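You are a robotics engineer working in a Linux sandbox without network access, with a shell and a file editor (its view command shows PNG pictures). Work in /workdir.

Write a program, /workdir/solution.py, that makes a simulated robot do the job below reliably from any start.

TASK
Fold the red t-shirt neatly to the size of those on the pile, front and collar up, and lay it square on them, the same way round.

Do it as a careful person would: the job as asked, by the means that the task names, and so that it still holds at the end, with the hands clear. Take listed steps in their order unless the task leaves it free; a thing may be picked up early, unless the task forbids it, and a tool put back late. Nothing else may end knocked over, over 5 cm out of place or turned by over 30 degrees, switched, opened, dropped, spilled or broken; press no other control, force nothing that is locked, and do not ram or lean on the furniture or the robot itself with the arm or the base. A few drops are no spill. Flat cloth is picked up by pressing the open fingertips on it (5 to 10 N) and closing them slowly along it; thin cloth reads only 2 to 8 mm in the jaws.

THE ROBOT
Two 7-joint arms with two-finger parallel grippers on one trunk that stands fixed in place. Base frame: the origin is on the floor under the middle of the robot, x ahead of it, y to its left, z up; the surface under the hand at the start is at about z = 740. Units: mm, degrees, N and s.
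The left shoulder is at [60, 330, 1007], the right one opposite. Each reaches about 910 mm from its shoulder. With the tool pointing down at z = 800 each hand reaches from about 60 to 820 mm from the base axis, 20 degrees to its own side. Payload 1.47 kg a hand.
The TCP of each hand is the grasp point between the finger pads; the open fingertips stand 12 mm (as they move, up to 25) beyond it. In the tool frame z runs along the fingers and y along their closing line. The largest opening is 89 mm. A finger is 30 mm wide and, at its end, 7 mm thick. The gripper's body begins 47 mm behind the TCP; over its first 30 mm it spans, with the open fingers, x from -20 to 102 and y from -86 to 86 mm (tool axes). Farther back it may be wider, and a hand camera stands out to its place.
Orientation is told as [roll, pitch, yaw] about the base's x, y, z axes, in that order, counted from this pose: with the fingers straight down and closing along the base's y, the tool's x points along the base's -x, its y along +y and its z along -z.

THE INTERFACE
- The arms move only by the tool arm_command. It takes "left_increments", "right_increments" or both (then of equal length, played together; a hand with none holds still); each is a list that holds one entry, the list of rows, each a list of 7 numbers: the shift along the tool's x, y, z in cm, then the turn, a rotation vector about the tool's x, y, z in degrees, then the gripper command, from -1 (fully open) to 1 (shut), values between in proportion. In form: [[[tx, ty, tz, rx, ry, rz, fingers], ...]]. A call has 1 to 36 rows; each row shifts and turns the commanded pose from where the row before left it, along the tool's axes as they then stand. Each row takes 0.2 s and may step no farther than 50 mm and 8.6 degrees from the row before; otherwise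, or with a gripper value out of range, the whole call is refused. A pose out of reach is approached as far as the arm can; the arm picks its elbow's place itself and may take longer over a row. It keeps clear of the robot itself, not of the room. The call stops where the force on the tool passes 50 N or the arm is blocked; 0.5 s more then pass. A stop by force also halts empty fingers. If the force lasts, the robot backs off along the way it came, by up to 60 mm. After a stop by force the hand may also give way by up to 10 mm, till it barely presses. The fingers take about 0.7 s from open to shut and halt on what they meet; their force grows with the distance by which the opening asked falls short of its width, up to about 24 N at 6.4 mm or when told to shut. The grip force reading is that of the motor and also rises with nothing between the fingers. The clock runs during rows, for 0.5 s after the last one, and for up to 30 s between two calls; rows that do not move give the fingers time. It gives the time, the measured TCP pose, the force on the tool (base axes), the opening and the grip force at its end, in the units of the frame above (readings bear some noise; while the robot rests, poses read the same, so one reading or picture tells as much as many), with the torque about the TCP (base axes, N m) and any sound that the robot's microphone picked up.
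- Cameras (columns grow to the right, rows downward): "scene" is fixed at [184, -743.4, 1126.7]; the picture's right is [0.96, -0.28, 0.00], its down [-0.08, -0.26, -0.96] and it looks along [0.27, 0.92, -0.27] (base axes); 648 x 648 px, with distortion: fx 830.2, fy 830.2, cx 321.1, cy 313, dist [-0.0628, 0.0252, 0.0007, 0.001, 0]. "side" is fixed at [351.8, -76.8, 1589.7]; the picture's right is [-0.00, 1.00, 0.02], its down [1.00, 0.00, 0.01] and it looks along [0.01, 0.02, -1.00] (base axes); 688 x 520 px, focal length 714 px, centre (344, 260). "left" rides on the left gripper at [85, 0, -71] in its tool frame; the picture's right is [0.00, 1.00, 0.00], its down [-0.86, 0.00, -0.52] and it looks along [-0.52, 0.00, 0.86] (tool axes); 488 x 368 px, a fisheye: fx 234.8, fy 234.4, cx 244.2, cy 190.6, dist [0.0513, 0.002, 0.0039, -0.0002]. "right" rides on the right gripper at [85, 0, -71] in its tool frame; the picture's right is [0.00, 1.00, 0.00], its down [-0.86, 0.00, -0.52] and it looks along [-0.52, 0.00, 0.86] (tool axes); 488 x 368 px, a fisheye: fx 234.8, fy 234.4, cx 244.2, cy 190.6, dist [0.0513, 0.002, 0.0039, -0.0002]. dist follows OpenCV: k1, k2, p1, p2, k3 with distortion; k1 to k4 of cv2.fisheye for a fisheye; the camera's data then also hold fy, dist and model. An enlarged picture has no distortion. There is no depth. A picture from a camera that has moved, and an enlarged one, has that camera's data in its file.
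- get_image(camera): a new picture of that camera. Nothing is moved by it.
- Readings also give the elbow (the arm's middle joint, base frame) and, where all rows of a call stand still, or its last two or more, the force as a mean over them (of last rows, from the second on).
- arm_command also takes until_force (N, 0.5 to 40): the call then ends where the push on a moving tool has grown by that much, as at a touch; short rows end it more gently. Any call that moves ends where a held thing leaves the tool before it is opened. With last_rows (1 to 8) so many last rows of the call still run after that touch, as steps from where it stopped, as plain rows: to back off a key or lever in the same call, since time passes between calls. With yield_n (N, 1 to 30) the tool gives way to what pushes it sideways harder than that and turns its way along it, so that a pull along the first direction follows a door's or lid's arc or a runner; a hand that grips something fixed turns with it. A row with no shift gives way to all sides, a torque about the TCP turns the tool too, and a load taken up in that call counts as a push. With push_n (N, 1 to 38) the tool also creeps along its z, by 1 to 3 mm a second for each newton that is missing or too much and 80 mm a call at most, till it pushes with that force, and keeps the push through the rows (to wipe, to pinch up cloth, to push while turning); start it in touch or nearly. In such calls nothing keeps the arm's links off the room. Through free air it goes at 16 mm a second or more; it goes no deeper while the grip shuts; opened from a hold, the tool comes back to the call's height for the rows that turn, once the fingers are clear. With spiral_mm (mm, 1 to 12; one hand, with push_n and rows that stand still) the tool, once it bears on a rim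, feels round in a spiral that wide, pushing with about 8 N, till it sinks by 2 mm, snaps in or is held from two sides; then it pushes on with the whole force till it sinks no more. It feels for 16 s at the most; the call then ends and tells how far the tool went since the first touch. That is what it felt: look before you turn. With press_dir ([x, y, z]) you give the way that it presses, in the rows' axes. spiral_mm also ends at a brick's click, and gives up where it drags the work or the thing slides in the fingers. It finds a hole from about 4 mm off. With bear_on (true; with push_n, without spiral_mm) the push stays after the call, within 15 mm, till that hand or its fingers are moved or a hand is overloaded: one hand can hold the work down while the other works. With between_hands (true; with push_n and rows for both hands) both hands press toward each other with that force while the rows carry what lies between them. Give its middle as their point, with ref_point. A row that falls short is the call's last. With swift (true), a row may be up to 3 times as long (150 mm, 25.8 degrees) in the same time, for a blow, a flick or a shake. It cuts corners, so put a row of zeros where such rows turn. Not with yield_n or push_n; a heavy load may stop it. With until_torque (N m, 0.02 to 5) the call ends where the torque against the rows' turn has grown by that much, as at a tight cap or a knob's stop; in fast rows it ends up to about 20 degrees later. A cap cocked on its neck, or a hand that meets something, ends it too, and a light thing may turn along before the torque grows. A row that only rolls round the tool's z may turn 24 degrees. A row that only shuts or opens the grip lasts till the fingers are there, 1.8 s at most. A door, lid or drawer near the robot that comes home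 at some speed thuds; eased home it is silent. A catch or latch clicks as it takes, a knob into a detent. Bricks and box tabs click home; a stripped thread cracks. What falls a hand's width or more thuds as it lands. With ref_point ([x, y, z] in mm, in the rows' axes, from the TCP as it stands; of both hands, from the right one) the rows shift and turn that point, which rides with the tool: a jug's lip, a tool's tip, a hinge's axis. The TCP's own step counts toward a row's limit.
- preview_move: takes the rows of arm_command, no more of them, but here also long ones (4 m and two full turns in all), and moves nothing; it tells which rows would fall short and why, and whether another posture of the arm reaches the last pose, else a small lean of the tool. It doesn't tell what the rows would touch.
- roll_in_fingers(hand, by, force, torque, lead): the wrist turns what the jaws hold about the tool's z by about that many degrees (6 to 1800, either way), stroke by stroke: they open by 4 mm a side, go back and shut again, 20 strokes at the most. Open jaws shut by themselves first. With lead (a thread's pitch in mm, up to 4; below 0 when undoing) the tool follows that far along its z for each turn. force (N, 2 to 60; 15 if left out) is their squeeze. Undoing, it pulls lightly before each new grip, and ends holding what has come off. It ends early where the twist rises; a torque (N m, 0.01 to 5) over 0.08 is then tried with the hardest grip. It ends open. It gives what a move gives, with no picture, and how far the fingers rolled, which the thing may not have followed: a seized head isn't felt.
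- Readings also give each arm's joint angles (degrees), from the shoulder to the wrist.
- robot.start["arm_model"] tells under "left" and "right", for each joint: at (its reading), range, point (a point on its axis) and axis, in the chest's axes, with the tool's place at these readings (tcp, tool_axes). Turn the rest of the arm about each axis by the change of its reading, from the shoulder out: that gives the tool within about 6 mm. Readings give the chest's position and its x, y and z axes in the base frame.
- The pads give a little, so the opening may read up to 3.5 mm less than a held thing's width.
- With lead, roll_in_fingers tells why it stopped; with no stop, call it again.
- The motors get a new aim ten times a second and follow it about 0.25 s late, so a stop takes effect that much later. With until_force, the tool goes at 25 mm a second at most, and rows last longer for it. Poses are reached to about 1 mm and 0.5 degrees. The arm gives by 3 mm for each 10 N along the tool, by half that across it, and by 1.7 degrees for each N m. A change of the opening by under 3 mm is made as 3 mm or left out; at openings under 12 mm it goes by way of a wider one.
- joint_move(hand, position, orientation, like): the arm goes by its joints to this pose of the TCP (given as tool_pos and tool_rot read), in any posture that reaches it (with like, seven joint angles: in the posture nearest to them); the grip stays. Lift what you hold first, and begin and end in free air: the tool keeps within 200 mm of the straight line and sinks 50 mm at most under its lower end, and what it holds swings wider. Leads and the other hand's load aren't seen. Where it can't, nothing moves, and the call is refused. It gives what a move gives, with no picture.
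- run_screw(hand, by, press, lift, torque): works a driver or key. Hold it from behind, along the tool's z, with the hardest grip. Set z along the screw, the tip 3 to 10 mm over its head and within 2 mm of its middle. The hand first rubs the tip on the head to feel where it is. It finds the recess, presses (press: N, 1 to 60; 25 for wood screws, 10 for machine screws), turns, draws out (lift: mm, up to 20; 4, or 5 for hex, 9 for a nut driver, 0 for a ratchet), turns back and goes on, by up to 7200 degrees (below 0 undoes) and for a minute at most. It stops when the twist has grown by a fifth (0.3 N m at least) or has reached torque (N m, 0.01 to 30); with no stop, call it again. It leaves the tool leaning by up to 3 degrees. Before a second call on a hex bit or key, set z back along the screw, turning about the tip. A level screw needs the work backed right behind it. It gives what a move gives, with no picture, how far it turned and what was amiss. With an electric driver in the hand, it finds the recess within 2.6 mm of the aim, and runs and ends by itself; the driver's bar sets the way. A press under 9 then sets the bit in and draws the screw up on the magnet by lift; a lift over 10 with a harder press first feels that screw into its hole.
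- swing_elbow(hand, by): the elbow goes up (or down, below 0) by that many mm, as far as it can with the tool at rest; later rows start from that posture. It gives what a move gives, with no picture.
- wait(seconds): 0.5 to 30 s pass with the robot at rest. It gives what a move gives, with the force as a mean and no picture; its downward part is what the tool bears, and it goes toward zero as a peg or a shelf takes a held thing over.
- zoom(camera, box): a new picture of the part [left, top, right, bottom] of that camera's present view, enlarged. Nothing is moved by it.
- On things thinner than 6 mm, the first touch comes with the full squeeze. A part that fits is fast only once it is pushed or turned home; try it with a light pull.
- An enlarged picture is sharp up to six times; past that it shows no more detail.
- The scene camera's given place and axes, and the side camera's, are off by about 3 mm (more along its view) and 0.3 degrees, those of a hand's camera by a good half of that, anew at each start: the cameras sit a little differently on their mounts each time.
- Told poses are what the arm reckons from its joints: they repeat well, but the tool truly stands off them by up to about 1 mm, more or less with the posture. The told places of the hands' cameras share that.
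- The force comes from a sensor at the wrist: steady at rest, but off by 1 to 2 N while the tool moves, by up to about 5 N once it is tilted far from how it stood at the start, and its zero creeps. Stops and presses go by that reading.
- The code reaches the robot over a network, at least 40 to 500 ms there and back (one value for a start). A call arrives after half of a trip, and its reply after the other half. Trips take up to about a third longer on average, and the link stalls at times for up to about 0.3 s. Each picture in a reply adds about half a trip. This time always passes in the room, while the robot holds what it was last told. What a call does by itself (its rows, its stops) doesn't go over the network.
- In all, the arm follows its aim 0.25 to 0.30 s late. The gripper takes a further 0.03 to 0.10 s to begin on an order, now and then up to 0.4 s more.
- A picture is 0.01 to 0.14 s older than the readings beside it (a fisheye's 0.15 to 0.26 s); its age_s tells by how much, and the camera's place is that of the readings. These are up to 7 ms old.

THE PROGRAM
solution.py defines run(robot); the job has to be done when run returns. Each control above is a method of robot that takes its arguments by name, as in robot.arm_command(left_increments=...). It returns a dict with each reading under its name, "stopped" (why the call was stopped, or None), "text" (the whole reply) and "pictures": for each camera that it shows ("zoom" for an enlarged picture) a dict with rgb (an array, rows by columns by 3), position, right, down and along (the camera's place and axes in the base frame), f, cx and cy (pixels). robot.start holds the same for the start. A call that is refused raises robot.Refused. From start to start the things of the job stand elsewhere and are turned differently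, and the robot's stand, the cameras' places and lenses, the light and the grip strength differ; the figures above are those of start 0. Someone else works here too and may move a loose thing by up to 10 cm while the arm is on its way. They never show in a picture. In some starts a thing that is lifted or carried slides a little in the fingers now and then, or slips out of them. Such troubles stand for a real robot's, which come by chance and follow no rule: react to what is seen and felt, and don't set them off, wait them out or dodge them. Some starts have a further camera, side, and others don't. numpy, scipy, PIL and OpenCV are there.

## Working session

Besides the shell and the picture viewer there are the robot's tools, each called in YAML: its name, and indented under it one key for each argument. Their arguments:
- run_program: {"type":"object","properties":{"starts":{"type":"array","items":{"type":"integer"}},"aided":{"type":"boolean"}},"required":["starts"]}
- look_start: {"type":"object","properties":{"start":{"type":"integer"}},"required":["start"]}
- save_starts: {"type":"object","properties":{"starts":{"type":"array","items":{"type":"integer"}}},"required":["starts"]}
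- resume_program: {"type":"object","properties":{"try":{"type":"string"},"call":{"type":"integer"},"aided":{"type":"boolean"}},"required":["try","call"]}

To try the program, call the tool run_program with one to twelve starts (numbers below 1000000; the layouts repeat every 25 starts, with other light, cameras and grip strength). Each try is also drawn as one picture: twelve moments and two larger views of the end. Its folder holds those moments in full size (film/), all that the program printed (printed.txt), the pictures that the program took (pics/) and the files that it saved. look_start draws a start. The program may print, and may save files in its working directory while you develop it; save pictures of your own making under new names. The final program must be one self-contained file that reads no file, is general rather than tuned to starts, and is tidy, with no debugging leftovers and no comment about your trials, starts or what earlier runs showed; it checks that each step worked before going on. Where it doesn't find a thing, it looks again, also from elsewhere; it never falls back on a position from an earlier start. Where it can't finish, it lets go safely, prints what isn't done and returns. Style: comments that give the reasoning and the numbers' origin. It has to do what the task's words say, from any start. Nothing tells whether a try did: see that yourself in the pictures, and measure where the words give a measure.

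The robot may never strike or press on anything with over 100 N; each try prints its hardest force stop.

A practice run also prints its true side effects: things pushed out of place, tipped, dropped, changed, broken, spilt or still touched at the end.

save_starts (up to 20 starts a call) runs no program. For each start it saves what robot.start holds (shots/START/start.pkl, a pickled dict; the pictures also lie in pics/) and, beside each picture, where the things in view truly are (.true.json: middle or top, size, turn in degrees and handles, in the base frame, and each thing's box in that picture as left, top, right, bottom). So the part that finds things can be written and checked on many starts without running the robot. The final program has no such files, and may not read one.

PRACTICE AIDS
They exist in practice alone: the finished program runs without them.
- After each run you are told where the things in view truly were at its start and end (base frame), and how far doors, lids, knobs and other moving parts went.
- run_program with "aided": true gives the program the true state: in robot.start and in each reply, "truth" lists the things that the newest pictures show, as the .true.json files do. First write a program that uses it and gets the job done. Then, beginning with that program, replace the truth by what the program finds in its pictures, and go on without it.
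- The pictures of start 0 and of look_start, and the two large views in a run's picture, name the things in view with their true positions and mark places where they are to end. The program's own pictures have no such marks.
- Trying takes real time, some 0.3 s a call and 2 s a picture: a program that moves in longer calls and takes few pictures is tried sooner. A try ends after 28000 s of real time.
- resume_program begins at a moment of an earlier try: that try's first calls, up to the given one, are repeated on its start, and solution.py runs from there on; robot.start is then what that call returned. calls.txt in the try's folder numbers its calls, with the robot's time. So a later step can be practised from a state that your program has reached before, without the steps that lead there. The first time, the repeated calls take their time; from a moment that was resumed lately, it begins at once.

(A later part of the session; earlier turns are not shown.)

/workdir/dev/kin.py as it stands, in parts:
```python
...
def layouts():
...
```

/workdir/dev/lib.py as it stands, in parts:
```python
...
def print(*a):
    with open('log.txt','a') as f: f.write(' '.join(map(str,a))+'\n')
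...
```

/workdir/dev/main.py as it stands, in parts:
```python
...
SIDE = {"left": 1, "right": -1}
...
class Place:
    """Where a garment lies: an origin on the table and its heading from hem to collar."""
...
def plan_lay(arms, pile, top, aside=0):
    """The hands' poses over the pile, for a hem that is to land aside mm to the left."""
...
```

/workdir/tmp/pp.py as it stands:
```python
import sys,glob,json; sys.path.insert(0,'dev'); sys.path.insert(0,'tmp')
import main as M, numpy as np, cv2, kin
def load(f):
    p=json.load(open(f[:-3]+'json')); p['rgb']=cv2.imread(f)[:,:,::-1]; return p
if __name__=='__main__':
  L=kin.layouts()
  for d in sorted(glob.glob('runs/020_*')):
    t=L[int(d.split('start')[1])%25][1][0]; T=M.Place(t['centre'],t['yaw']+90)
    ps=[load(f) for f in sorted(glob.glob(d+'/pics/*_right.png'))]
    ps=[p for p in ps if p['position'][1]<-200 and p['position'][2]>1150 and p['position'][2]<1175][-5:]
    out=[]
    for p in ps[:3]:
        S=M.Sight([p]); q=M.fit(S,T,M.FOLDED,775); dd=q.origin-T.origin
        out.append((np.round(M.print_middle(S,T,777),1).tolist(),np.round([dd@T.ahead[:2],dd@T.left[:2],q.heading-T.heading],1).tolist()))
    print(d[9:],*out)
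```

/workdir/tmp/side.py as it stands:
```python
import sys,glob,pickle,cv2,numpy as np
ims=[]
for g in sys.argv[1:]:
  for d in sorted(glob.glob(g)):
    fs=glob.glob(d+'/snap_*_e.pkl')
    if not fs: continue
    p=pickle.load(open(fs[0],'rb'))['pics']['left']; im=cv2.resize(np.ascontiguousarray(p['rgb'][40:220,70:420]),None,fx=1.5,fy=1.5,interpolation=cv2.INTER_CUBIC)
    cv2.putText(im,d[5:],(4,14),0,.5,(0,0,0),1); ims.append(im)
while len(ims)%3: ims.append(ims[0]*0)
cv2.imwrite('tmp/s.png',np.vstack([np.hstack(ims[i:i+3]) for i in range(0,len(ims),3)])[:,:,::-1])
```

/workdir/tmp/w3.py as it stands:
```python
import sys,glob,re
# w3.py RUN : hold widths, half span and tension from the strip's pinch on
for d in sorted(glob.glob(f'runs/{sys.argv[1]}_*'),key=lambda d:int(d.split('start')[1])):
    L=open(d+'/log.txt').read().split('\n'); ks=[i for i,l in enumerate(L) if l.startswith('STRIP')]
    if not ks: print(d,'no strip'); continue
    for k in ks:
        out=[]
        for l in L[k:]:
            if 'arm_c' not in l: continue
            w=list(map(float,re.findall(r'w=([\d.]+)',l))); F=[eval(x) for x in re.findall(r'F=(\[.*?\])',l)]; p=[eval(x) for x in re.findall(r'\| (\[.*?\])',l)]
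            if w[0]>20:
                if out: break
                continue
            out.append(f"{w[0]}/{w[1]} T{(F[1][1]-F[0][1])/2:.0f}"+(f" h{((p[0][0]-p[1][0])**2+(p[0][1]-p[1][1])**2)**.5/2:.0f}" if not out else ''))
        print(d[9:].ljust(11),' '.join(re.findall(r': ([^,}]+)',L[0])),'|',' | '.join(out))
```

run_program:
  starts: [99500,99513,99511,99522,99501,99505,99507,99509,99512,99516,99519,99521]
  aided: true

```text
start 99500: the program ran to its end; ended at 193 s after 104 calls; force stops 0; side effects: none; picture: runs/028_start99500/film.png
truly, at the start (base frame, mm): red t-shirt middle [487.0, -90.0, 742.0], its own corners (two of the hem, then the upper outer ends) [[227.0, 92.0, 742.0], [227.0, -272.0, 743.0], [614.0, -364.0, 743.0], [614.0, 185.0, 743.0]], the middle of its top edge [711.0, -90.0, 742.0], 100% lying open; folded red t-shirt middle [465.0, -513.0, 771.0], turned -97.0 degrees; folded red t-shirt middle [474.0, -516.0, 750.0], turned -100.0 degrees
truly, at the end (base frame, mm): red t-shirt middle [448.0, -517.0, 795.0], its own corners (two of the hem, then the upper outer ends) [[546.0, -464.0, 784.0], [533.0, -574.0, 786.0], [428.0, -576.0, 790.0], [446.0, -451.0, 791.0]], the middle of its top edge [580.0, -530.0, 783.0], 30% lying open; folded red t-shirt middle [465.0, -513.0, 771.0], turned -97.0 degrees; folded red t-shirt middle [474.0, -516.0, 750.0], turned -100.0 degrees
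The shirt lies folded on the pile.

start 99513: the program ran to its end; ended at 178 s after 107 calls; force stops 0; side effects: none; picture: runs/028_start99513/film.png
truly, at the start (base frame, mm): red t-shirt middle [482.0, -8.0, 742.0], its own corners (two of the hem, then the upper outer ends) [[217.0, 167.0, 742.0], [228.0, -198.0, 743.0], [618.0, -278.0, 743.0], [600.0, 271.0, 743.0]], the middle of its top edge [706.0, 0.0, 742.0], 100% lying open; folded red t-shirt middle [521.0, -482.0, 771.0], turned -80.0 degrees; folded red t-shirt middle [533.0, -470.0, 750.0], turned -83.0 degrees
truly, at the end (base frame, mm): red t-shirt middle [513.0, -486.0, 793.0], its own corners (two of the hem, then the upper outer ends) [[600.0, -407.0, 790.0], [614.0, -537.0, 791.0], [501.0, -528.0, 787.0], [513.0, -416.0, 791.0]], the middle of its top edge [638.0, -459.0, 783.0], 31% lying open; folded red t-shirt middle [521.0, -482.0, 771.0], turned -80.0 degrees; folded red t-shirt middle [533.0, -470.0, 750.0], turned -83.0 degrees
The shirt lies folded on the pile.

start 99511: the program ran to its end; ended at 180 s after 107 calls; force stops 0; side effects: none; picture: runs/028_start99511/film.png
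truly, at the start (base frame, mm): red t-shirt middle [484.0, -63.0, 742.0], its own corners (two of the hem, then the upper outer ends) [[222.0, 117.0, 742.0], [226.0, -248.0, 743.0], [614.0, -336.0, 743.0], [608.0, 213.0, 743.0]], the middle of its top edge [708.0, -61.0, 742.0], 100% lying open; folded red t-shirt middle [432.0, -511.0, 771.0], turned -76.0 degrees; folded red t-shirt middle [442.0, -499.0, 750.0], turned -79.0 degrees
truly, at the end (base frame, mm): red t-shirt middle [415.0, -516.0, 794.0], its own corners (two of the hem, then the upper outer ends) [[499.0, -428.0, 789.0], [515.0, -546.0, 792.0], [406.0, -562.0, 790.0], [383.0, -469.0, 789.0]], the middle of its top edge [542.0, -481.0, 783.0], 30% lying open; folded red t-shirt middle [432.0, -511.0, 771.0], turned -76.0 degrees; folded red t-shirt middle [442.0, -499.0, 750.0], turned -79.0 degrees
The shirt lies folded on the pile.

start 99522: the program ran to its end; ended at 216 s after 106 calls; force stops 0; side effects: none; picture: runs/028_start99522/film.png
truly, at the start (base frame, mm): red t-shirt middle [470.0, -11.0, 742.0], its own corners (two of the hem, then the upper outer ends) [[212.0, 174.0, 742.0], [209.0, -191.0, 743.0], [595.0, -286.0, 743.0], [599.0, 262.0, 743.0]], the middle of its top edge [694.0, -13.0, 742.0], 100% lying open; folded red t-shirt middle [361.0, -476.0, 771.0], turned -94.0 degrees; folded red t-shirt middle [371.0, -477.0, 750.0], turned -97.0 degrees
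truly, at the end (base frame, mm): red t-shirt middle [354.0, -474.0, 794.0], its own corners (two of the hem, then the upper outer ends) [[468.0, -421.0, 789.0], [455.0, -509.0, 791.0], [328.0, -517.0, 790.0], [338.0, -415.0, 790.0]], the middle of its top edge [484.0, -485.0, 779.0], 29% lying open; folded red t-shirt middle [361.0, -476.0, 771.0], turned -94.0 degrees; folded red t-shirt middle [371.0, -477.0, 750.0], turned -97.0 degrees
The shirt lies folded on the pile.

start 99501: the program ran to its end; ended at 188 s after 105 calls; force stops 0; side effects: none; picture: runs/028_start99501/film.png
truly, at the start (base frame, mm): red t-shirt middle [492.0, 83.0, 742.0], its own corners (two of the hem, then the upper outer ends) [[214.0, 236.0, 742.0], [254.0, -127.0, 743.0], [648.0, -176.0, 743.0], [588.0, 370.0, 743.0]], the middle of its top edge [715.0, 108.0, 742.0], 100% lying open; folded red t-shirt middle [344.0, -378.0, 771.0], turned -90.0 degrees; folded red t-shirt middle [353.0, -374.0, 750.0], turned -93.0 degrees
truly, at the end (base frame, mm): red t-shirt middle [331.0, -377.0, 793.0], its own corners (two of the hem, then the upper outer ends) [[437.0, -299.0, 791.0], [427.0, -424.0, 790.0], [315.0, -431.0, 791.0], [325.0, -325.0, 788.0]], the middle of its top edge [461.0, -374.0, 783.0], 30% lying open; folded red t-shirt middle [344.0, -378.0, 771.0], turned -90.0 degrees; folded red t-shirt middle [353.0, -374.0, 750.0], turned -93.0 degrees
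The shirt lies folded on the pile.

start 99505: the program ran to its end; ended at 203 s after 106 calls; force stops 0; side effects: none; picture: runs/028_start99505/film.png
truly, at the start (base frame, mm): red t-shirt middle [532.0, 107.0, 742.0], its own corners (two of the hem, then the upper outer ends) [[257.0, 265.0, 742.0], [290.0, -98.0, 743.0], [683.0, -155.0, 743.0], [633.0, 392.0, 743.0]], the middle of its top edge [755.0, 127.0, 742.0], 100% lying open; folded red t-shirt middle [415.0, -364.0, 771.0], turned -94.0 degrees; folded red t-shirt middle [424.0, -364.0, 750.0], turned -97.0 degrees
truly, at the end (base frame, mm): red t-shirt middle [409.0, -361.0, 795.0], its own corners (two of the hem, then the upper outer ends) [[524.0, -315.0, 786.0], [509.0, -408.0, 788.0], [407.0, -425.0, 790.0], [395.0, -305.0, 792.0]], the middle of its top edge [540.0, -365.0, 779.0], 29% lying open; folded red t-shirt middle [415.0, -364.0, 771.0], turned -94.0 degrees; folded red t-shirt middle [424.0, -364.0, 750.0], turned -97.0 degrees
The shirt lies folded on the pile.

start 99507: the program ran to its end; ended at 173 s after 105 calls; force stops 0; side effects: none; picture: runs/028_start99507/film.png
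truly, at the start (base frame, mm): red t-shirt middle [484.0, 166.0, 742.0], its own corners (two of the hem, then the upper outer ends) [[205.0, 317.0, 742.0], [247.0, -45.0, 743.0], [642.0, -92.0, 742.0], [578.0, 453.0, 743.0]], the middle of its top edge [706.0, 192.0, 742.0], 100% lying open; folded red t-shirt middle [450.0, -340.0, 771.0], turned -81.0 degrees; folded red t-shirt middle [462.0, -328.0, 750.0], turned -84.0 degrees
truly, at the end (base frame, mm): red t-shirt middle [442.0, -345.0, 794.0], its own corners (two of the hem, then the upper outer ends) [[542.0, -265.0, 786.0], [552.0, -383.0, 789.0], [438.0, -413.0, 790.0], [426.0, -294.0, 793.0]], the middle of its top edge [572.0, -319.0, 781.0], 29% lying open; folded red t-shirt middle [450.0, -340.0, 771.0], turned -81.0 degrees; folded red t-shirt middle [462.0, -328.0, 750.0], turned -84.0 degrees
The shirt lies folded on the pile.

start 99509: the program crashed; ended at 32 s after 18 calls; force stops 1, the hardest at 50 N; side effects: none; picture: runs/028_start99509/film.png
truly, at the start (base frame, mm): red t-shirt middle [498.0, 52.0, 742.0], its own corners (two of the hem, then the upper outer ends) [[225.0, 213.0, 742.0], [254.0, -150.0, 743.0], [646.0, -212.0, 743.0], [603.0, 335.0, 743.0]], the middle of its top edge [721.0, 70.0, 742.0], 100% lying open; folded red t-shirt middle [423.0, -411.0, 771.0], turned -89.0 degrees; folded red t-shirt middle [432.0, -407.0, 750.0], turned -92.0 degrees
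truly, at the end (base frame, mm): red t-shirt middle [504.0, 29.0, 746.0], its own corners (two of the hem, then the upper outer ends) [[230.0, 155.0, 742.0], [267.0, -85.0, 741.0], [647.0, -133.0, 743.0], [605.0, 283.0, 742.0]], the middle of its top edge [725.0, 20.0, 742.0], 76% lying open
Not done: the shirt doesn't lie folded on the pile (a move was stopped: stopped in row 4 (right hand): the force on the tool passed its limit at 50 N (the readings are from after the stop); the commanded pose is now the measured one).
Traceback (most recent call last):
  File "solution.py", line 810, in run
    pile=P.pile[0]; arms=Arms(P); arms.reading=P.wait(seconds=.5); P.snap('d',('right',))
         ~~~~~~^^^
TypeError: 'function' object is not subscriptable

start 99512: the program ran to its end; ended at 186 s after 105 calls; force stops 0; side effects: none; picture: runs/028_start99512/film.png
truly, at the start (base frame, mm): red t-shirt middle [510.0, 91.0, 742.0], its own corners (two of the hem, then the upper outer ends) [[252.0, 276.0, 742.0], [249.0, -89.0, 743.0], [634.0, -185.0, 743.0], [640.0, 364.0, 743.0]], the middle of its top edge [734.0, 89.0, 742.0], 100% lying open; folded red t-shirt middle [426.0, -341.0, 771.0], turned -104.0 degrees; folded red t-shirt middle [436.0, -342.0, 750.0], turned -107.0 degrees
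truly, at the end (base frame, mm): red t-shirt middle [417.0, -336.0, 794.0], its own corners (two of the hem, then the upper outer ends) [[534.0, -317.0, 789.0], [515.0, -399.0, 790.0], [372.0, -358.0, 790.0], [412.0, -267.0, 790.0]], the middle of its top edge [538.0, -365.0, 784.0], 27% lying open; folded red t-shirt middle [426.0, -341.0, 771.0], turned -104.0 degrees; folded red t-shirt middle [436.0, -342.0, 750.0], turned -107.0 degrees
The shirt lies folded on the pile.

start 99516: the program ran to its end; ended at 240 s after 117 calls; force stops 0; side effects: none; picture: runs/028_start99516/film.png
truly, at the start (base frame, mm): red t-shirt middle [470.0, 139.0, 742.0], its own corners (two of the hem, then the upper outer ends) [[218.0, 331.0, 742.0], [204.0, -34.0, 743.0], [586.0, -140.0, 743.0], [607.0, 408.0, 743.0]], the middle of its top edge [694.0, 130.0, 742.0], 100% lying open; folded red t-shirt middle [423.0, -307.0, 771.0], turned -81.0 degrees; folded red t-shirt middle [435.0, -295.0, 750.0], turned -84.0 degrees
truly, at the end (base frame, mm): red t-shirt middle [413.0, -303.0, 794.0], its own corners (two of the hem, then the upper outer ends) [[512.0, -237.0, 790.0], [529.0, -341.0, 788.0], [386.0, -374.0, 790.0], [385.0, -251.0, 790.0]], the middle of its top edge [538.0, -280.0, 783.0], 29% lying open; folded red t-shirt middle [423.0, -307.0, 771.0], turned -81.0 degrees; folded red t-shirt middle [435.0, -295.0, 750.0], turned -84.0 degrees
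The shirt lies folded on the pile.

start 99519: the program ran to its end; ended at 218 s after 128 calls; force stops 0; side effects: none; picture: runs/028_start99519/film.png
truly, at the start (base frame, mm): red t-shirt middle [500.0, 43.0, 742.0], its own corners (two of the hem, then the upper outer ends) [[233.0, 214.0, 742.0], [248.0, -150.0, 743.0], [638.0, -226.0, 743.0], [616.0, 322.0, 743.0]], the middle of its top edge [724.0, 52.0, 742.0], 100% lying open; folded red t-shirt middle [344.0, -318.0, 771.0], turned -87.0 degrees; folded red t-shirt middle [354.0, -312.0, 750.0], turned -90.0 degrees
truly, at the end (base frame, mm): red t-shirt middle [339.0, -315.0, 793.0], its own corners (two of the hem, then the upper outer ends) [[449.0, -251.0, 787.0], [473.0, -416.0, 785.0], [291.0, -357.0, 787.0], [300.0, -267.0, 793.0]], the middle of its top edge [460.0, -308.0, 784.0], 30% lying open; folded red t-shirt middle [344.0, -318.0, 771.0], turned -87.0 degrees; folded red t-shirt middle [354.0, -312.0, 750.0], turned -90.0 degrees
The shirt lies folded on the pile.

start 99521: the program ran to its end; ended at 189 s after 106 calls; force stops 0; side effects: none; picture: runs/028_start99521/film.png
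truly, at the start (base frame, mm): red t-shirt middle [487.0, 10.0, 742.0], its own corners (two of the hem, then the upper outer ends) [[227.0, 192.0, 742.0], [227.0, -172.0, 743.0], [614.0, -264.0, 743.0], [614.0, 285.0, 743.0]], the middle of its top edge [711.0, 10.0, 742.0], 100% lying open; folded red t-shirt middle [374.0, -400.0, 771.0], turned -106.0 degrees; folded red t-shirt middle [383.0, -400.0, 750.0], turned -109.0 degrees
truly, at the end (base frame, mm): red t-shirt middle [364.0, -389.0, 794.0], its own corners (two of the hem, then the upper outer ends) [[472.0, -372.0, 792.0], [443.0, -456.0, 789.0], [331.0, -458.0, 790.0], [364.0, -347.0, 789.0]], the middle of its top edge [488.0, -428.0, 783.0], 30% lying open; folded red t-shirt middle [374.0, -400.0, 771.0], turned -106.0 degrees; folded red t-shirt middle [383.0, -400.0, 750.0], turned -109.0 degrees
The shirt lies folded on the pile.
```

```bash
cd /workdir && cat runs/028_start99509/log.txt | cut -c1-420; echo; grep -E "^1[0-9] " runs/025_start92009/log.txt | cut -c1-260;  cat runs/028_start99509/calls.txt | cut -c1-200 | tail -12
```

```text
VARIANT {}
1 joint left  t=2.5 real=2  | [469.8, 177.0, 1098.6] w=88.8 F=[-0.1, 0.0, 0.1] | [440.5, -141.5, 1020.0] w=88.8 F=[-0.1, -0.1, 0.0] 
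2 joint right  t=4.7 real=4  | [469.6, 177.1, 1099.6] w=88.8 F=[0.1, -0.1, 0.2] | [470.6, -177.1, 1098.6] w=88.8 F=[-0.3, -0.3, -0.3] 
3 wait None  t=5.8 real=5  | [469.7, 177.1, 1099.5] w=88.8 F=[0.2, -0.1, 0.2] | [470.5, -177.2, 1099.0] w=88.8 F=[-0.3, 0.0, 0.2] 
4 image left
5 image right
  MATCH 19 20 [100.0, 100.0]
  MATCH 15 20 [100.0, 72.0]
  MATCH 15 20 [100.0, 72.5]
  MATCH 11 20 [100.0, 50.0]
SHIRT [239.5, 32.0] 4.5 () {'hem': [[-0.3, 181.6], [0.1, -182.6]], 'neck': [483.0, 0.1]}
6 joint left  t=10.0 real=12  | [268.9, -60.2, 874.1] w=88.8 F=[0.3, -0.2, 0.1] | [470.6, -177.2, 1099.0] w=88.8 F=[-0.1, -0.2, 0.2] 
7 joint right  t=12.3 real=14  | [268.8, -60.3, 874.1] w=88.8 F=[0.3, -0.2, 0.4] | [704.8, -50.2, 876.4] w=88.8 F=[0.4, 1.5, -0.7] 
8 wait None  t=13.4 real=16  | [268.7, -60.3, 874.1] w=88.8 F=[0.2, -0.1, 0.5] | [704.9, -49.7, 875.9] w=88.8 F=[0.3, 1.6, -0.4] 
9 image left
10 image right
  MATCH 19 12 [71.7, 98.3]
11 arm_c 3  t=15.6 real=20  | [269.7, -61.0, 819.7] w=39.6 F=[0.1, -0.3, 0.3] | [705.6, -42.2, 824.3] w=39.6 F=[0.3, 0.4, -0.1] 
12 arm_c 3  t=19.1 real=24  | [269.5, -60.6, 775.4] w=39.6 F=[0.2, -0.2, 0.3] | [706.2, -42.2, 778.8] w=39.6 F=[0.4, 0.3, -0.2] 
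13 arm_c 4 push t=20.5 real=32  | [270.5, -60.5, 766.9] w=40.0 F=[-0.4, 0.9, 5.7] | [710.8, -40.8, 769.6] w=39.6 F=[-0.5, 0.0, 2.9] 
14 arm_c 4 push t=21.9 real=43  | [270.5, -60.7, 766.7] w=40.0 F=[-0.2, 1.6, 8.1] | [712.2, -40.8, 769.2] w=40.0 F=[-1.5, -0.4, 6.1] 
15 arm_c 4 push t=24.4 real=81 stopped in row 4 (right hand): the force on the tool passed its limit at 50 N (the readings are from after the stop); the commanded pose is now the measured one | [271.8, -61.5, 767.9] w=4.0 F=[-0.1, -0.3, 2.4] | [712.0, -36.6, 772.5] w=3.1 F=[-0.4, 0.4, 0.1] ['stopped in row 4 (right hand): the force on the tool passed its limit at 50 N (the readings are from after the stop); the comma
LETGO
16 arm_c 6  t=27.0 real=130  | [271.1, -61.1, 869.3] w=3.6 F=[0.9, -0.2, -0.2] | [712.2, -36.4, 874.2] w=3.1 F=[0.0, 0.6, -0.8] 
17 arm_c 5  t=29.4 real=156  | [271.3, -60.9, 869.3] w=43.6 F=[0.0, -0.5, 0.2] | [712.4, -36.6, 873.9] w=43.9 F=[0.0, 0.7, -0.2] 
18 arm_c 8  t=31.6 real=159  | [271.0, -59.8, 1020.1] w=43.6 F=[-0.1, -0.3, 0.0] | [711.9, -36.2, 1024.1] w=44.4 F=[0.4, 0.2, -0.3] 

10 image right
11 arm_c 3  t=15.3 real=26  | [267.7, -62.8, 819.9] w=40.0 F=[0.2, 0.2, -0.1] | [704.8, -44.2, 824.3] w=40.0 F=[-0.2, 0.0, 0.1] 
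12 arm_c 3  t=17.9 real=30  | [268.6, -62.3, 775.0] w=40.0 F=[0.3, 0.0, 0.3] | [704.2, -44.6, 778.6] w=40.0 F=[0.1, -0.1, 0.4] 
13 arm_c 4 push t=19.3 real=40  | [269.0, -63.3, 766.4] w=40.0 F=[-0.6, 1.7, 6.0] | [708.5, -44.2, 769.6] w=40.0 F=[-1.2, -0.2, 2.9] 
14 arm_c 4 push t=20.6 real=57  | [269.1, -63.5, 766.4] w=40.4 F=[-0.2, 1.5, 6.4] | [710.4, -43.6, 769.2] w=40.4 F=[-2.3, -0.9, 6.8] 
15 arm_c 4 push t=27.6 real=153  | [270.1, -64.9, 767.4] w=4.0 F=[0.7, -0.8, 6.9] | [711.4, -44.4, 769.9] w=3.2 F=[0.3, -1.1, 6.1] 
16 arm_c 12  t=30.8 real=199  | [255.2, 92.4, 934.9] w=4.0 F=[0.6, 0.1, 0.2] | [692.7, 95.7, 933.2] w=3.2 F=[-0.4, -0.2, 0.0] 
17 arm_c 13  t=34.0 real=238  | [270.8, -95.1, 771.0] w=4.0 F=[0.4, 0.2, 1.4] | [708.0, -75.7, 774.1] w=3.2 F=[0.0, 0.1, 1.1] 
18 arm_c 3  t=35.6 real=256  | [270.9, -95.5, 770.8] w=24.8 F=[0.1, -0.4, 1.0] | [707.8, -75.8, 773.7] w=25.2 F=[0.0, -0.3, 0.2] 
19 arm_c 4  t=37.1 real=266  | [271.1, -97.5, 873.8] w=24.8 F=[0.2, 0.6, 0.4] | [707.7, -88.6, 877.1] w=25.2 F=[-0.2, -0.3, 0.1] 
7 12.3 s joint_move
8 13.4 s wait
9 13.4 s get_image
10 13.6 s get_image
11 15.6 s arm_command
12 19.1 s arm_command
13 20.5 s arm_command
14 21.9 s arm_command
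15 24.4 s arm_command
16 27.0 s arm_command
17 29.4 s arm_command
18 31.6 s arm_command
```

View /workdir/runs/028_start99509/film.png

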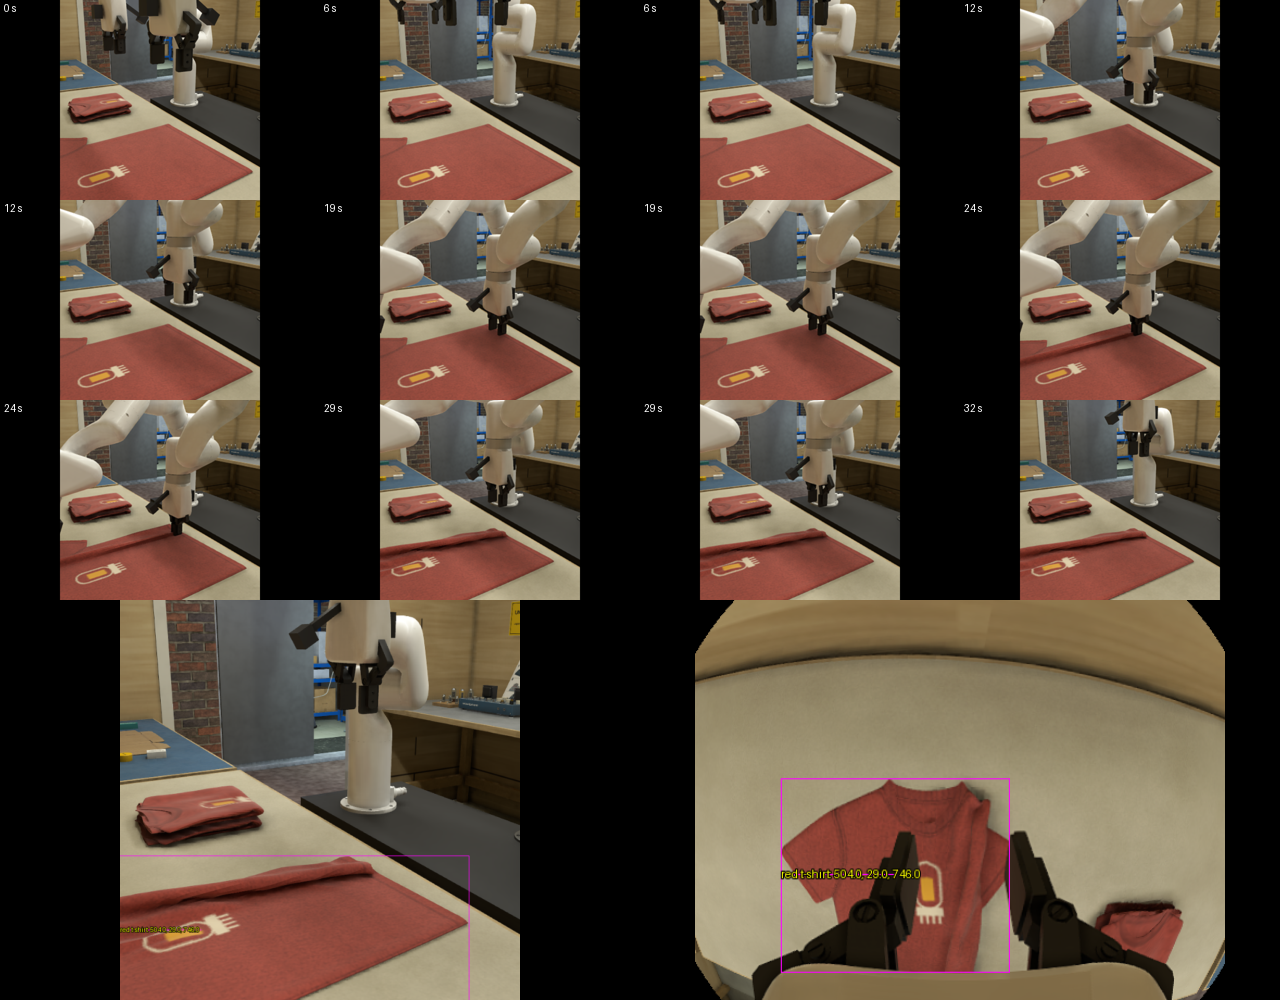

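```bash
cd /workdir; mv runs/028_start99509 tmp/028_start99509; for d in runs/028_*; do echo ${d:9} $(grep SHOT $d/log.txt | cut -d' ' -f3) $(grep -E "LAND|^END" $d/log.txt | sed -E "s/\{'hem': //; s/\.[0-9]//g; s/'neck'://"); done; python tmp/fin.py 028; python tmp/asym.py 028 2>&1 | tail -5; python tmp/w3.py 028 | cut -c1-150; python tmp/side.py 'runs/028_*';  mv tmp/028_start99509 runs/
```

```text
start99500 43.0 LAND -1 50 [112, 110] [[73, 54], [76, -43]], [106, -4]} END [] [[75, 58], [75, -52]], [117, -3]}
start99501 32.0 LAND 124 32 [108, 108] [[95, 66], [84, -48]], [109, 3]} END [] [[94, 77], [84, -47]], [118, 2]}
start99505 37.0 LAND 124 32 [108, 112] [[100, 57], [92, -41]], [110, 2]} END [] [[101, 53], [91, -40]], [120, 4]}
start99507 34.0 LAND 124 32 [108, 113] [[101, 61], [91, -59]], [112, 0]} END [] [[101, 59], [92, -58]], [122, 1]}
start99511 35.0 LAND 49 32 [109, 106] [[88, 58], [74, -45]], [110, -1]} END [] [[87, 62], [73, -55]], [116, 0]}
start99512 36.0 LAND 124 32 [105, 107] [[98, 44], [103, -36]], [108, 0]} END [] [[101, 45], [102, -38]], [116, 0]}
start99513 34.0 LAND 29 50 [110, 117] [[89, 53], [82, -59]], [105, -1]} END [] [[87, 56], [77, -73]], [114, -1]}
start99516 35.0 LAND 124 32 [108, 120] [[86, 42], [80, -69]], [112, 10]} LAND 124 32 [116, 106] [[98, 53], [99, -51]], [113, 8]} END [] [[99, 55], [99, -49]], [118, 9]}
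start99519 36.0 LAND 124 32 [111, 132] [[103, 49], [91, -119]], [106, 4]} LAND 124 32 [122, 109] [[106, 57], [115, -66]], [107, 4]} LAND 124 32 [122, 120] [[104, 58], [118, -97]], [108, 5]} END [] [[105, 60], [120, -105]], [113, 2]}
start99521 33.0 LAND 124 32 [113, 106] [[83, 53], [79, -37]], [111, 3]} END [] [[85, 52], [80, -36]], [115, 3]}
start99522 40.0 LAND 124 32 [108, 108] [[99, 57], [92, -31]], [113, -4]} END [] [[99, 58], [92, -30]], [119, -4]}
neck | L R at 440 404 300 200 40 (from the neck line) | end L R at 105, -90 | end neck, pile err
1 4 [ -1.5 110.  108.  109.2 106.8 102.  102.  100.2  98.3   nan   nan 102.5 103.  103.8 107.8  -2.2   2. ] 
     sd [2.1 2.5 1.3 1.9 0.9 1.4 1.9 1.7 2.7 nan nan 4.5 4.3 5.2 3.5 2.  1.7]
-1 7 [  2.5 108.1 112.4 105.9 112.2  98.8 107.6  98.2 103.5   nan   nan 104.2 104.  112.  102.    3.3   1.1] 
     sd [2.7 2.6 3.3 2.5 3.5 2.5 4.3 2.6 5.4 nan nan 3.8 6.8 3.1 6.  2.7 1.5]
start99500   | 7.5/7.2 T6 h79 | 7.2/6.9 T3 | 6.9/6.9 T0 | 6.9/6.9 T0 | 6.9/6.9 T0 | 6.9/6.9 T0 | 6.9/6.9 T0 | 6.9/6.9 T3 | 6.9/6.9 T4
start99501   | 7.9/7.6 T6 h80 | 7.2/7.2 T3 | 6.8/6.8 T-0 | 6.8/6.8 T-0 | 6.8/6.8 T-0 | 6.8/6.8 T-0 | 6.8/6.8 T2 | 6.8/6.8 T3
start99505   | 7.5/6.8 T5 h81 | 6.8/6.5 T2 | 6.5/6.1 T0 | 6.5/6.1 T0 | 6.5/6.1 T0 | 6.5/6.1 T0 | 6.5/6.5 T2 | 6.8/6.5 T3
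start99507   | 6.8/6.5 T4 h81 | 6.5/6.5 T1 | 6.5/6.0 T-0 | 6.5/6.0 T-0 | 6.0/6.0 T-1 | 6.0/6.0 T-0 | 6.0/6.0 T1 | 6.0/6.0 T1
start99511   | 6.9/7.6 T7 h76 | 6.9/6.9 T5 | 6.3/6.3 T-0 | 5.9/6.3 T-0 | 5.9/6.3 T-0 | 5.9/6.3 T-0 | 5.9/6.3 T-0 | 5.9/6.3 T6 | 6.3/6.3 T7
start99512   | 8.4/7.2 T6 h77 | 7.6/6.8 T5 | 7.2/6.5 T-0 | 7.2/6.5 T-0 | 7.2/6.5 T-0 | 7.2/6.5 T-0 | 7.2/6.5 T4 | 7.6/6.8 T6
start99513   | 7.7/7.3 T5 h79 | 6.8/6.8 T2 | 6.4/6.4 T-1 | 6.4/6.4 T-0 | 6.4/5.9 T-1 | 6.4/5.9 T-1 | 6.4/5.9 T-0 | 6.4/5.9 T2 | 6.4/6.4 T3
start99516   | 7.5/6.9 T6 h81 | 7.2/6.3 T2 | 7.2/6.0 T0 | 7.2/4.8 T0 | 7.2/4.8 T0 | 7.2/4.8 T0 | 7.2/4.8 T2 | 7.2/4.8 T3 | 7.2/4.8 T2 | 7.2/4.5 T0 | 7
start99519   | 6.4/6.4 T5 h82 | 6.1/6.4 T1 | 5.2/4.9 T-0 | 5.2/4.9 T-0 | 5.2/4.9 T-0 | 5.2/4.9 T0 | 4.9/4.9 T1 | 4.9/4.3 T2 | 4.9/4.3 T1 | 4.9/4.1 T0 
start99521   | 6.4/6.0 T4 h79 | 6.4/5.2 T2 | 6.0/5.2 T-0 | 6.0/5.2 T-0 | 5.6/5.2 T-0 | 5.6/5.2 T-0 | 5.2/5.2 T3 | 5.2/5.2 T3
start99522   | 7.2/8.4 T6 h80 | 6.8/7.2 T3 | 6.5/7.2 T0 | 6.5/7.2 T-0 | 6.1/6.8 T0 | 6.1/6.8 T0 | 6.1/7.2 T2 | 6.1/7.2 T4
```

View /workdir/tmp/o.png

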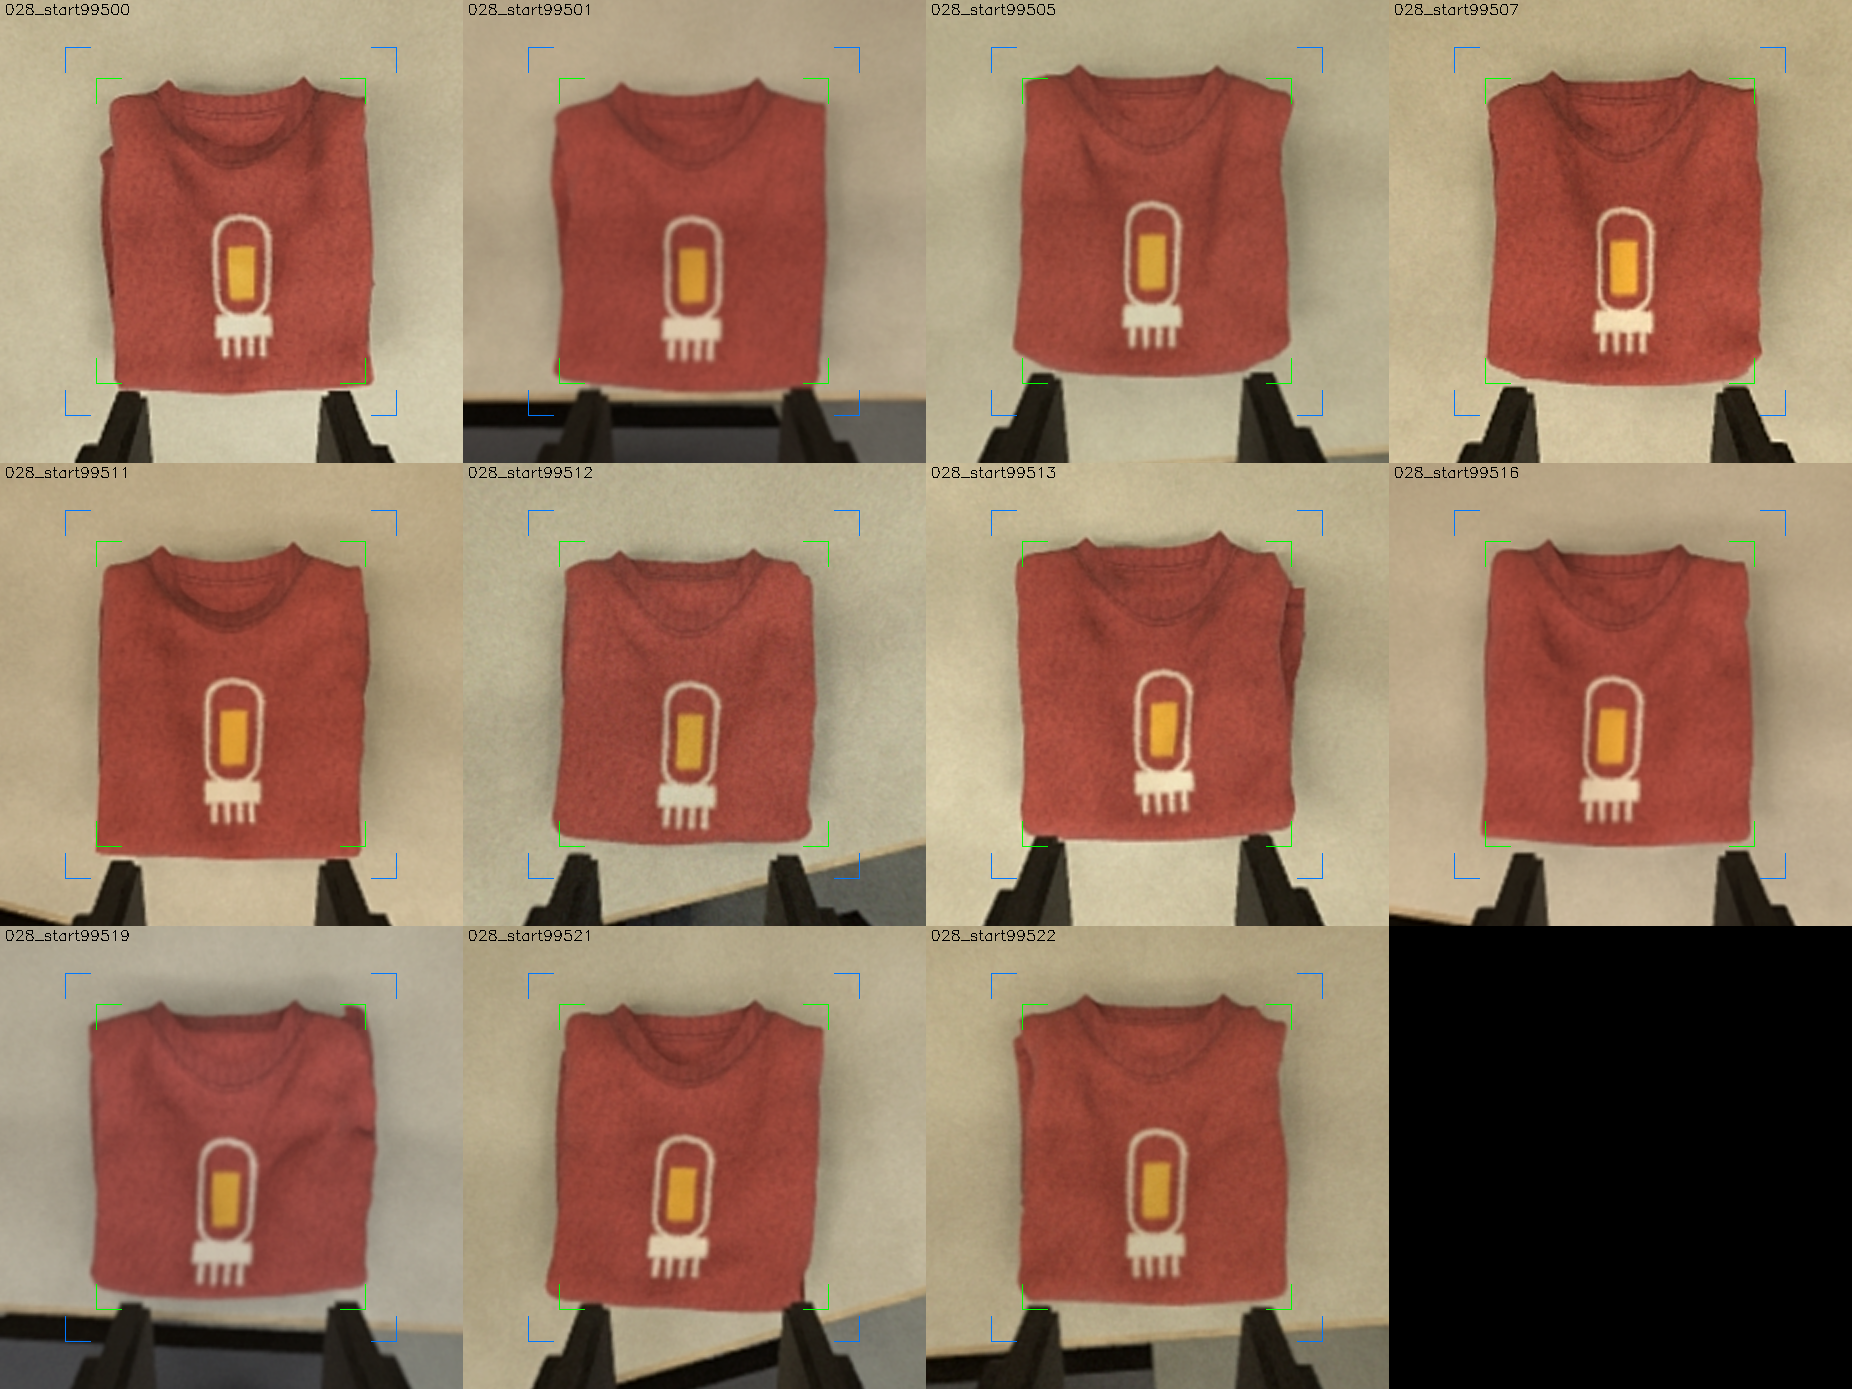

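```bash
cd /workdir && cat > tmp/k9.py <<'E'
import sys; sys.path.insert(0,'tmp'); sys.path.insert(0,'dev')
from pp import kin
import main as m, numpy as np
L=kin.layouts()
def lean(pile,pose,hand):
    f=pose.axes[:,2]; r=np.degrees(np.arcsin(-m.SIDE[hand]*f@pile.left)); p=np.degrees(np.arctan2(f@pile.ahead,-f[2])); return (round(r),round(p))
class A:
    def reaches(s,w): return True
for k in range(25):
    t=L[k][1][0]; pile=m.Place(t['centre'],t['yaw']+90); p=m.plan_lay(A(),pile,782)
    f=lambda ps:"%2d|%2d/%2d"%(lean(pile,ps['left'],'left')[0],*lean(pile,ps['right'],'right'))
    va=((p.viewpoint['left'].position+p.viewpoint['right'].position)/2)
    print("%2d"%k,t['centre'][:2],"%3d"%(t['yaw']+90),'view',va[:2].round(),f(p.viewpoint),'land',p.front,f(p.landing),'back',*map(f,p.back),'on',*map(f,p.on[:2]))
E
python tmp/k9.py; sed -n '/^STRIP/,/^LAND/p' runs/028_start99519/log.txt | cut -c1-260
```

```text
 0 [465.0, -513.0]  -7 view [ 326. -494.] 60|44/20 land -1 60|54/64 back on 36|36/10 30|30/12
 1 [344.0, -378.0]   0 view [ 205. -376.] 58|44/16 land 124 54|54/50 back 54|54/42 54|54/22 on 36|36/10 34|30/10
 2 [404.0, -424.0]   2 view [ 267. -427.] 58|44/ 8 land 124 54|54/50 back 54|54/42 54|54/22 on 36|36/10 32|30/10
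 3 [432.0, -365.0] -11 view [ 295. -338.] 44|44/16 land 124 54|54/50 back 54|54/42 54|54/22 on 36|36/10 30|30/12
 4 [440.0, -375.0]  12 view [ 305. -402.] 56|44/10 land 124 54|54/50 back 54|54/42 54|54/22 on 36|36/10 30|30/12
 5 [415.0, -363.0]  -4 view [ 276. -353.] 44|44/16 land 124 54|54/50 back 54|54/42 54|54/22 on 36|36/10 30|30/12
 6 [455.0, -434.0]   0 view [ 315. -434.] 46|44/16 land 119 56|54/68 back 54|54/42 54|54/22 on 36|36/10 30|30/12
 7 [450.0, -340.0]   9 view [ 312. -362.] 44|44/16 land 124 54|54/50 back 54|54/42 54|54/22 on 36|36/10 30|30/12
 8 [372.0, -420.0]   9 view [ 297. -431.] 56|44/ 4 land 124 54|54/50 back 54|54/42 54|54/22 on 50|36/ 2 46|30/ 2
 9 [423.0, -411.0]   1 view [ 284. -412.] 52|44/16 land 124 54|54/50 back 54|54/42 54|54/22 on 36|36/10 30|30/12
10 [546.0, -434.0] -15 view [ 411. -397.] 52|44/18 land 19 52|54/68 back 58|54/26 on 36|36/10 30|30/12
11 [432.0, -511.0]  14 view [ 375. -523.] 74|44/16 land 44 72|54/56 back 54|54/22 on 36|36/-6 32|30/-4
12 [426.0, -341.0] -14 view [ 290. -307.] 44|44/16 land 124 54|54/50 back 54|54/42 54|54/22 on 36|36/10 30|30/12
13 [521.0, -482.0]  10 view [ 403. -501.] 68|44/22 land 24 70|54/56 back 54|54/22 on 36|36/10 30|30/12
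14 [544.0, -336.0]  19 view [ 412. -382.] 44|44/16 land 124 54|54/50 back 54|54/42 54|54/22 on 36|36/10 30|30/12
15 [433.0, -437.0]  24 view [ 399. -451.] 56|44/ 8 land 124 54|54/50 back 54|54/42 60|54/20 on 30|36/-10 24|30/-6
16 [423.0, -307.0]   9 view [ 285. -329.] 44|44/16 land 124 54|54/50 back 54|54/42 54|54/22 on 36|36/10 30|30/12
17 [392.0, -316.0]  27 view [ 323. -350.] 58|44/ 8 land 124 54|54/50 back 54|54/42 54|54/22 on 44|36/ 0 46|30/ 4
18 [414.0, -414.0] -18 view [ 281. -371.] 44|44/16 land 114 52|54/66 back 54|54/42 54|54/22 on 36|36/10 30|30/12
19 [344.0, -318.0]   3 view [ 205. -325.] 46|44/16 land 124 54|54/50 back 54|54/42 54|54/22 on 36|36/10 30|30/12
20 [375.0, -321.0] -16 view [ 241. -284.] 44|54/14 land 124 54|54/50 back 54|54/42 54|54/22 on 36|36/10 30|30/12
21 [374.0, -400.0] -16 view [ 240. -361.] 44|44/16 land 124 54|54/50 back 54|54/42 54|54/22 on 36|36/10 30|30/12
22 [361.0, -476.0]  -4 view [ 245. -466.] 66|44/ 6 land 124 62|54/60 back 54|54/42 54|54/22 on 46|36/ 6 42|30/ 6
23 [479.0, -378.0]  14 view [ 345. -411.] 50|44/12 land 124 54|54/50 back 54|54/42 54|54/22 on 36|36/10 30|30/12
24 [508.0, -425.0]   4 view [ 369. -434.] 48|44/16 land 89 64|54/64 back 54|54/22 on 36|36/10 30|30/12
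STRIP
53 joint left  t=93.1 real=669  | [639.4, 115.3, 874.0] w=25.2 F=[-0.1, -0.1, 0.0] | [287.0, -380.1, 1064.3] w=25.2 F=[0.3, -0.3, 0.3] 
54 joint right  t=96.2 real=674  | [639.3, 115.4, 874.0] w=25.2 F=[-0.1, -0.2, 0.2] | [650.5, -84.1, 873.8] w=25.2 F=[0.1, -0.1, 0.2] 
55 wait None  t=97.2 real=676  | [639.3, 115.2, 873.9] w=25.2 F=[-0.2, 0.1, 0.2] | [650.9, -84.1, 874.1] w=25.2 F=[0.2, -0.2, 0.1] 
56 image left
57 image right
  MATCH 11 20 [64.0, 100.0]
58 arm_c 2  t=98.7 real=680  | [639.9, 103.3, 825.8] w=44.4 F=[-0.6, -0.2, -0.2] | [650.9, -71.1, 826.2] w=43.5 F=[0.4, -0.2, 0.1] 
59 arm_c 3  t=101.3 real=692  | [641.5, 103.8, 781.5] w=44.4 F=[-0.2, 0.0, 0.2] | [651.1, -70.3, 780.2] w=43.5 F=[-0.2, -0.2, 0.1] 
60 arm_c 4 push t=102.7 real=707  | [641.6, 103.8, 769.3] w=44.4 F=[-0.2, 0.0, 0.6] | [651.6, -70.1, 768.8] w=44.1 F=[0.1, -0.1, 1.5] 
61 arm_c 4 push t=104.7 real=737  | [642.5, 101.9, 767.4] w=44.4 F=[-1.0, -0.5, 6.0] | [651.8, -69.1, 767.8] w=44.4 F=[-1.3, 0.3, 6.3] 
62 arm_c 4 push t=111.7 real=907  | [642.9, 97.4, 769.4] w=6.4 F=[-0.7, -5.7, 6.8] | [652.2, -65.4, 769.4] w=6.4 F=[-0.3, 3.6, 7.0] 
63 arm_c 4  t=113.2 real=957  | [630.9, 100.3, 801.9] w=6.1 F=[-0.3, -1.0, -0.2] | [640.8, -67.1, 801.3] w=6.4 F=[0.0, 0.5, 0.1] 
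64 arm_c 20  t=117.8 real=1078  | [531.5, 59.0, 1233.8] w=5.2 F=[-0.6, -0.1, -0.3] | [536.0, -39.1, 1234.9] w=4.9 F=[0.0, -0.4, -0.7] 
TAKEN True {'hem': [[281.0, 54.8], [272.1, -45.8]], 'neck': [387.6, -6.5]}
65 preview every row is in reach
PLAN 124 32
66 arm_c 20  t=122.6 real=1154  | [204.3, -280.5, 1238.1] w=5.2 F=[-0.1, 0.1, -0.4] | [209.6, -371.9, 1241.2] w=4.9 F=[0.3, -0.1, -0.3] 
67 wait None  t=123.7 real=1168  | [204.6, -280.3, 1238.1] w=5.2 F=[-0.4, 0.1, -0.4] | [209.8, -371.5, 1241.1] w=4.9 F=[0.5, 0.0, -0.4] 
68 image left
69 image right
  MATCH 10 12 [100.0, 94.3]
  PEEK [1.0, 1.0] -0.4
70 preview every row is in reach
PLAN 124 32
71 arm_c 10  t=127.0 real=1219  | [417.3, -268.5, 1223.4] w=5.2 F=[-0.3, 0.0, -0.3] | [423.0, -365.7, 1222.5] w=4.9 F=[-0.1, -0.3, -0.7] 
72 arm_c 15  t=130.6 real=1262  | [457.8, -265.7, 1207.9] w=5.2 F=[-0.3, -0.4, -0.4] | [462.6, -362.2, 1207.5] w=4.9 F=[-0.2, -0.3, -0.5] 
73 arm_c 16  t=134.4 real=1318  | [238.0, -230.9, 990.4] w=4.9 F=[0.0, -1.7, -0.3] | [248.8, -417.2, 989.6] w=4.9 F=[-0.1, 1.1, -0.4] 
74 arm_c 13  t=137.7 real=1417  | [369.1, -227.8, 820.8] w=4.9 F=[-0.7, -1.6, 2.4] | [379.7, -406.3, 819.2] w=4.3 F=[-0.2, 1.5, 1.6] 
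75 wait None  t=138.8 real=1481  | [369.0, -227.7, 820.6] w=4.9 F=[-0.4, -1.5, 2.5] | [379.2, -405.6, 818.7] w=4.3 F=[0.1, 1.4, 1.4] 
76 image left
77 image right
78 image left
79 image right
LAND 124 32 [111, 132] {'hem': [[103.2, 49.6], [91.4, -119.0]], 'neck': [106.6, 4.3]}
```

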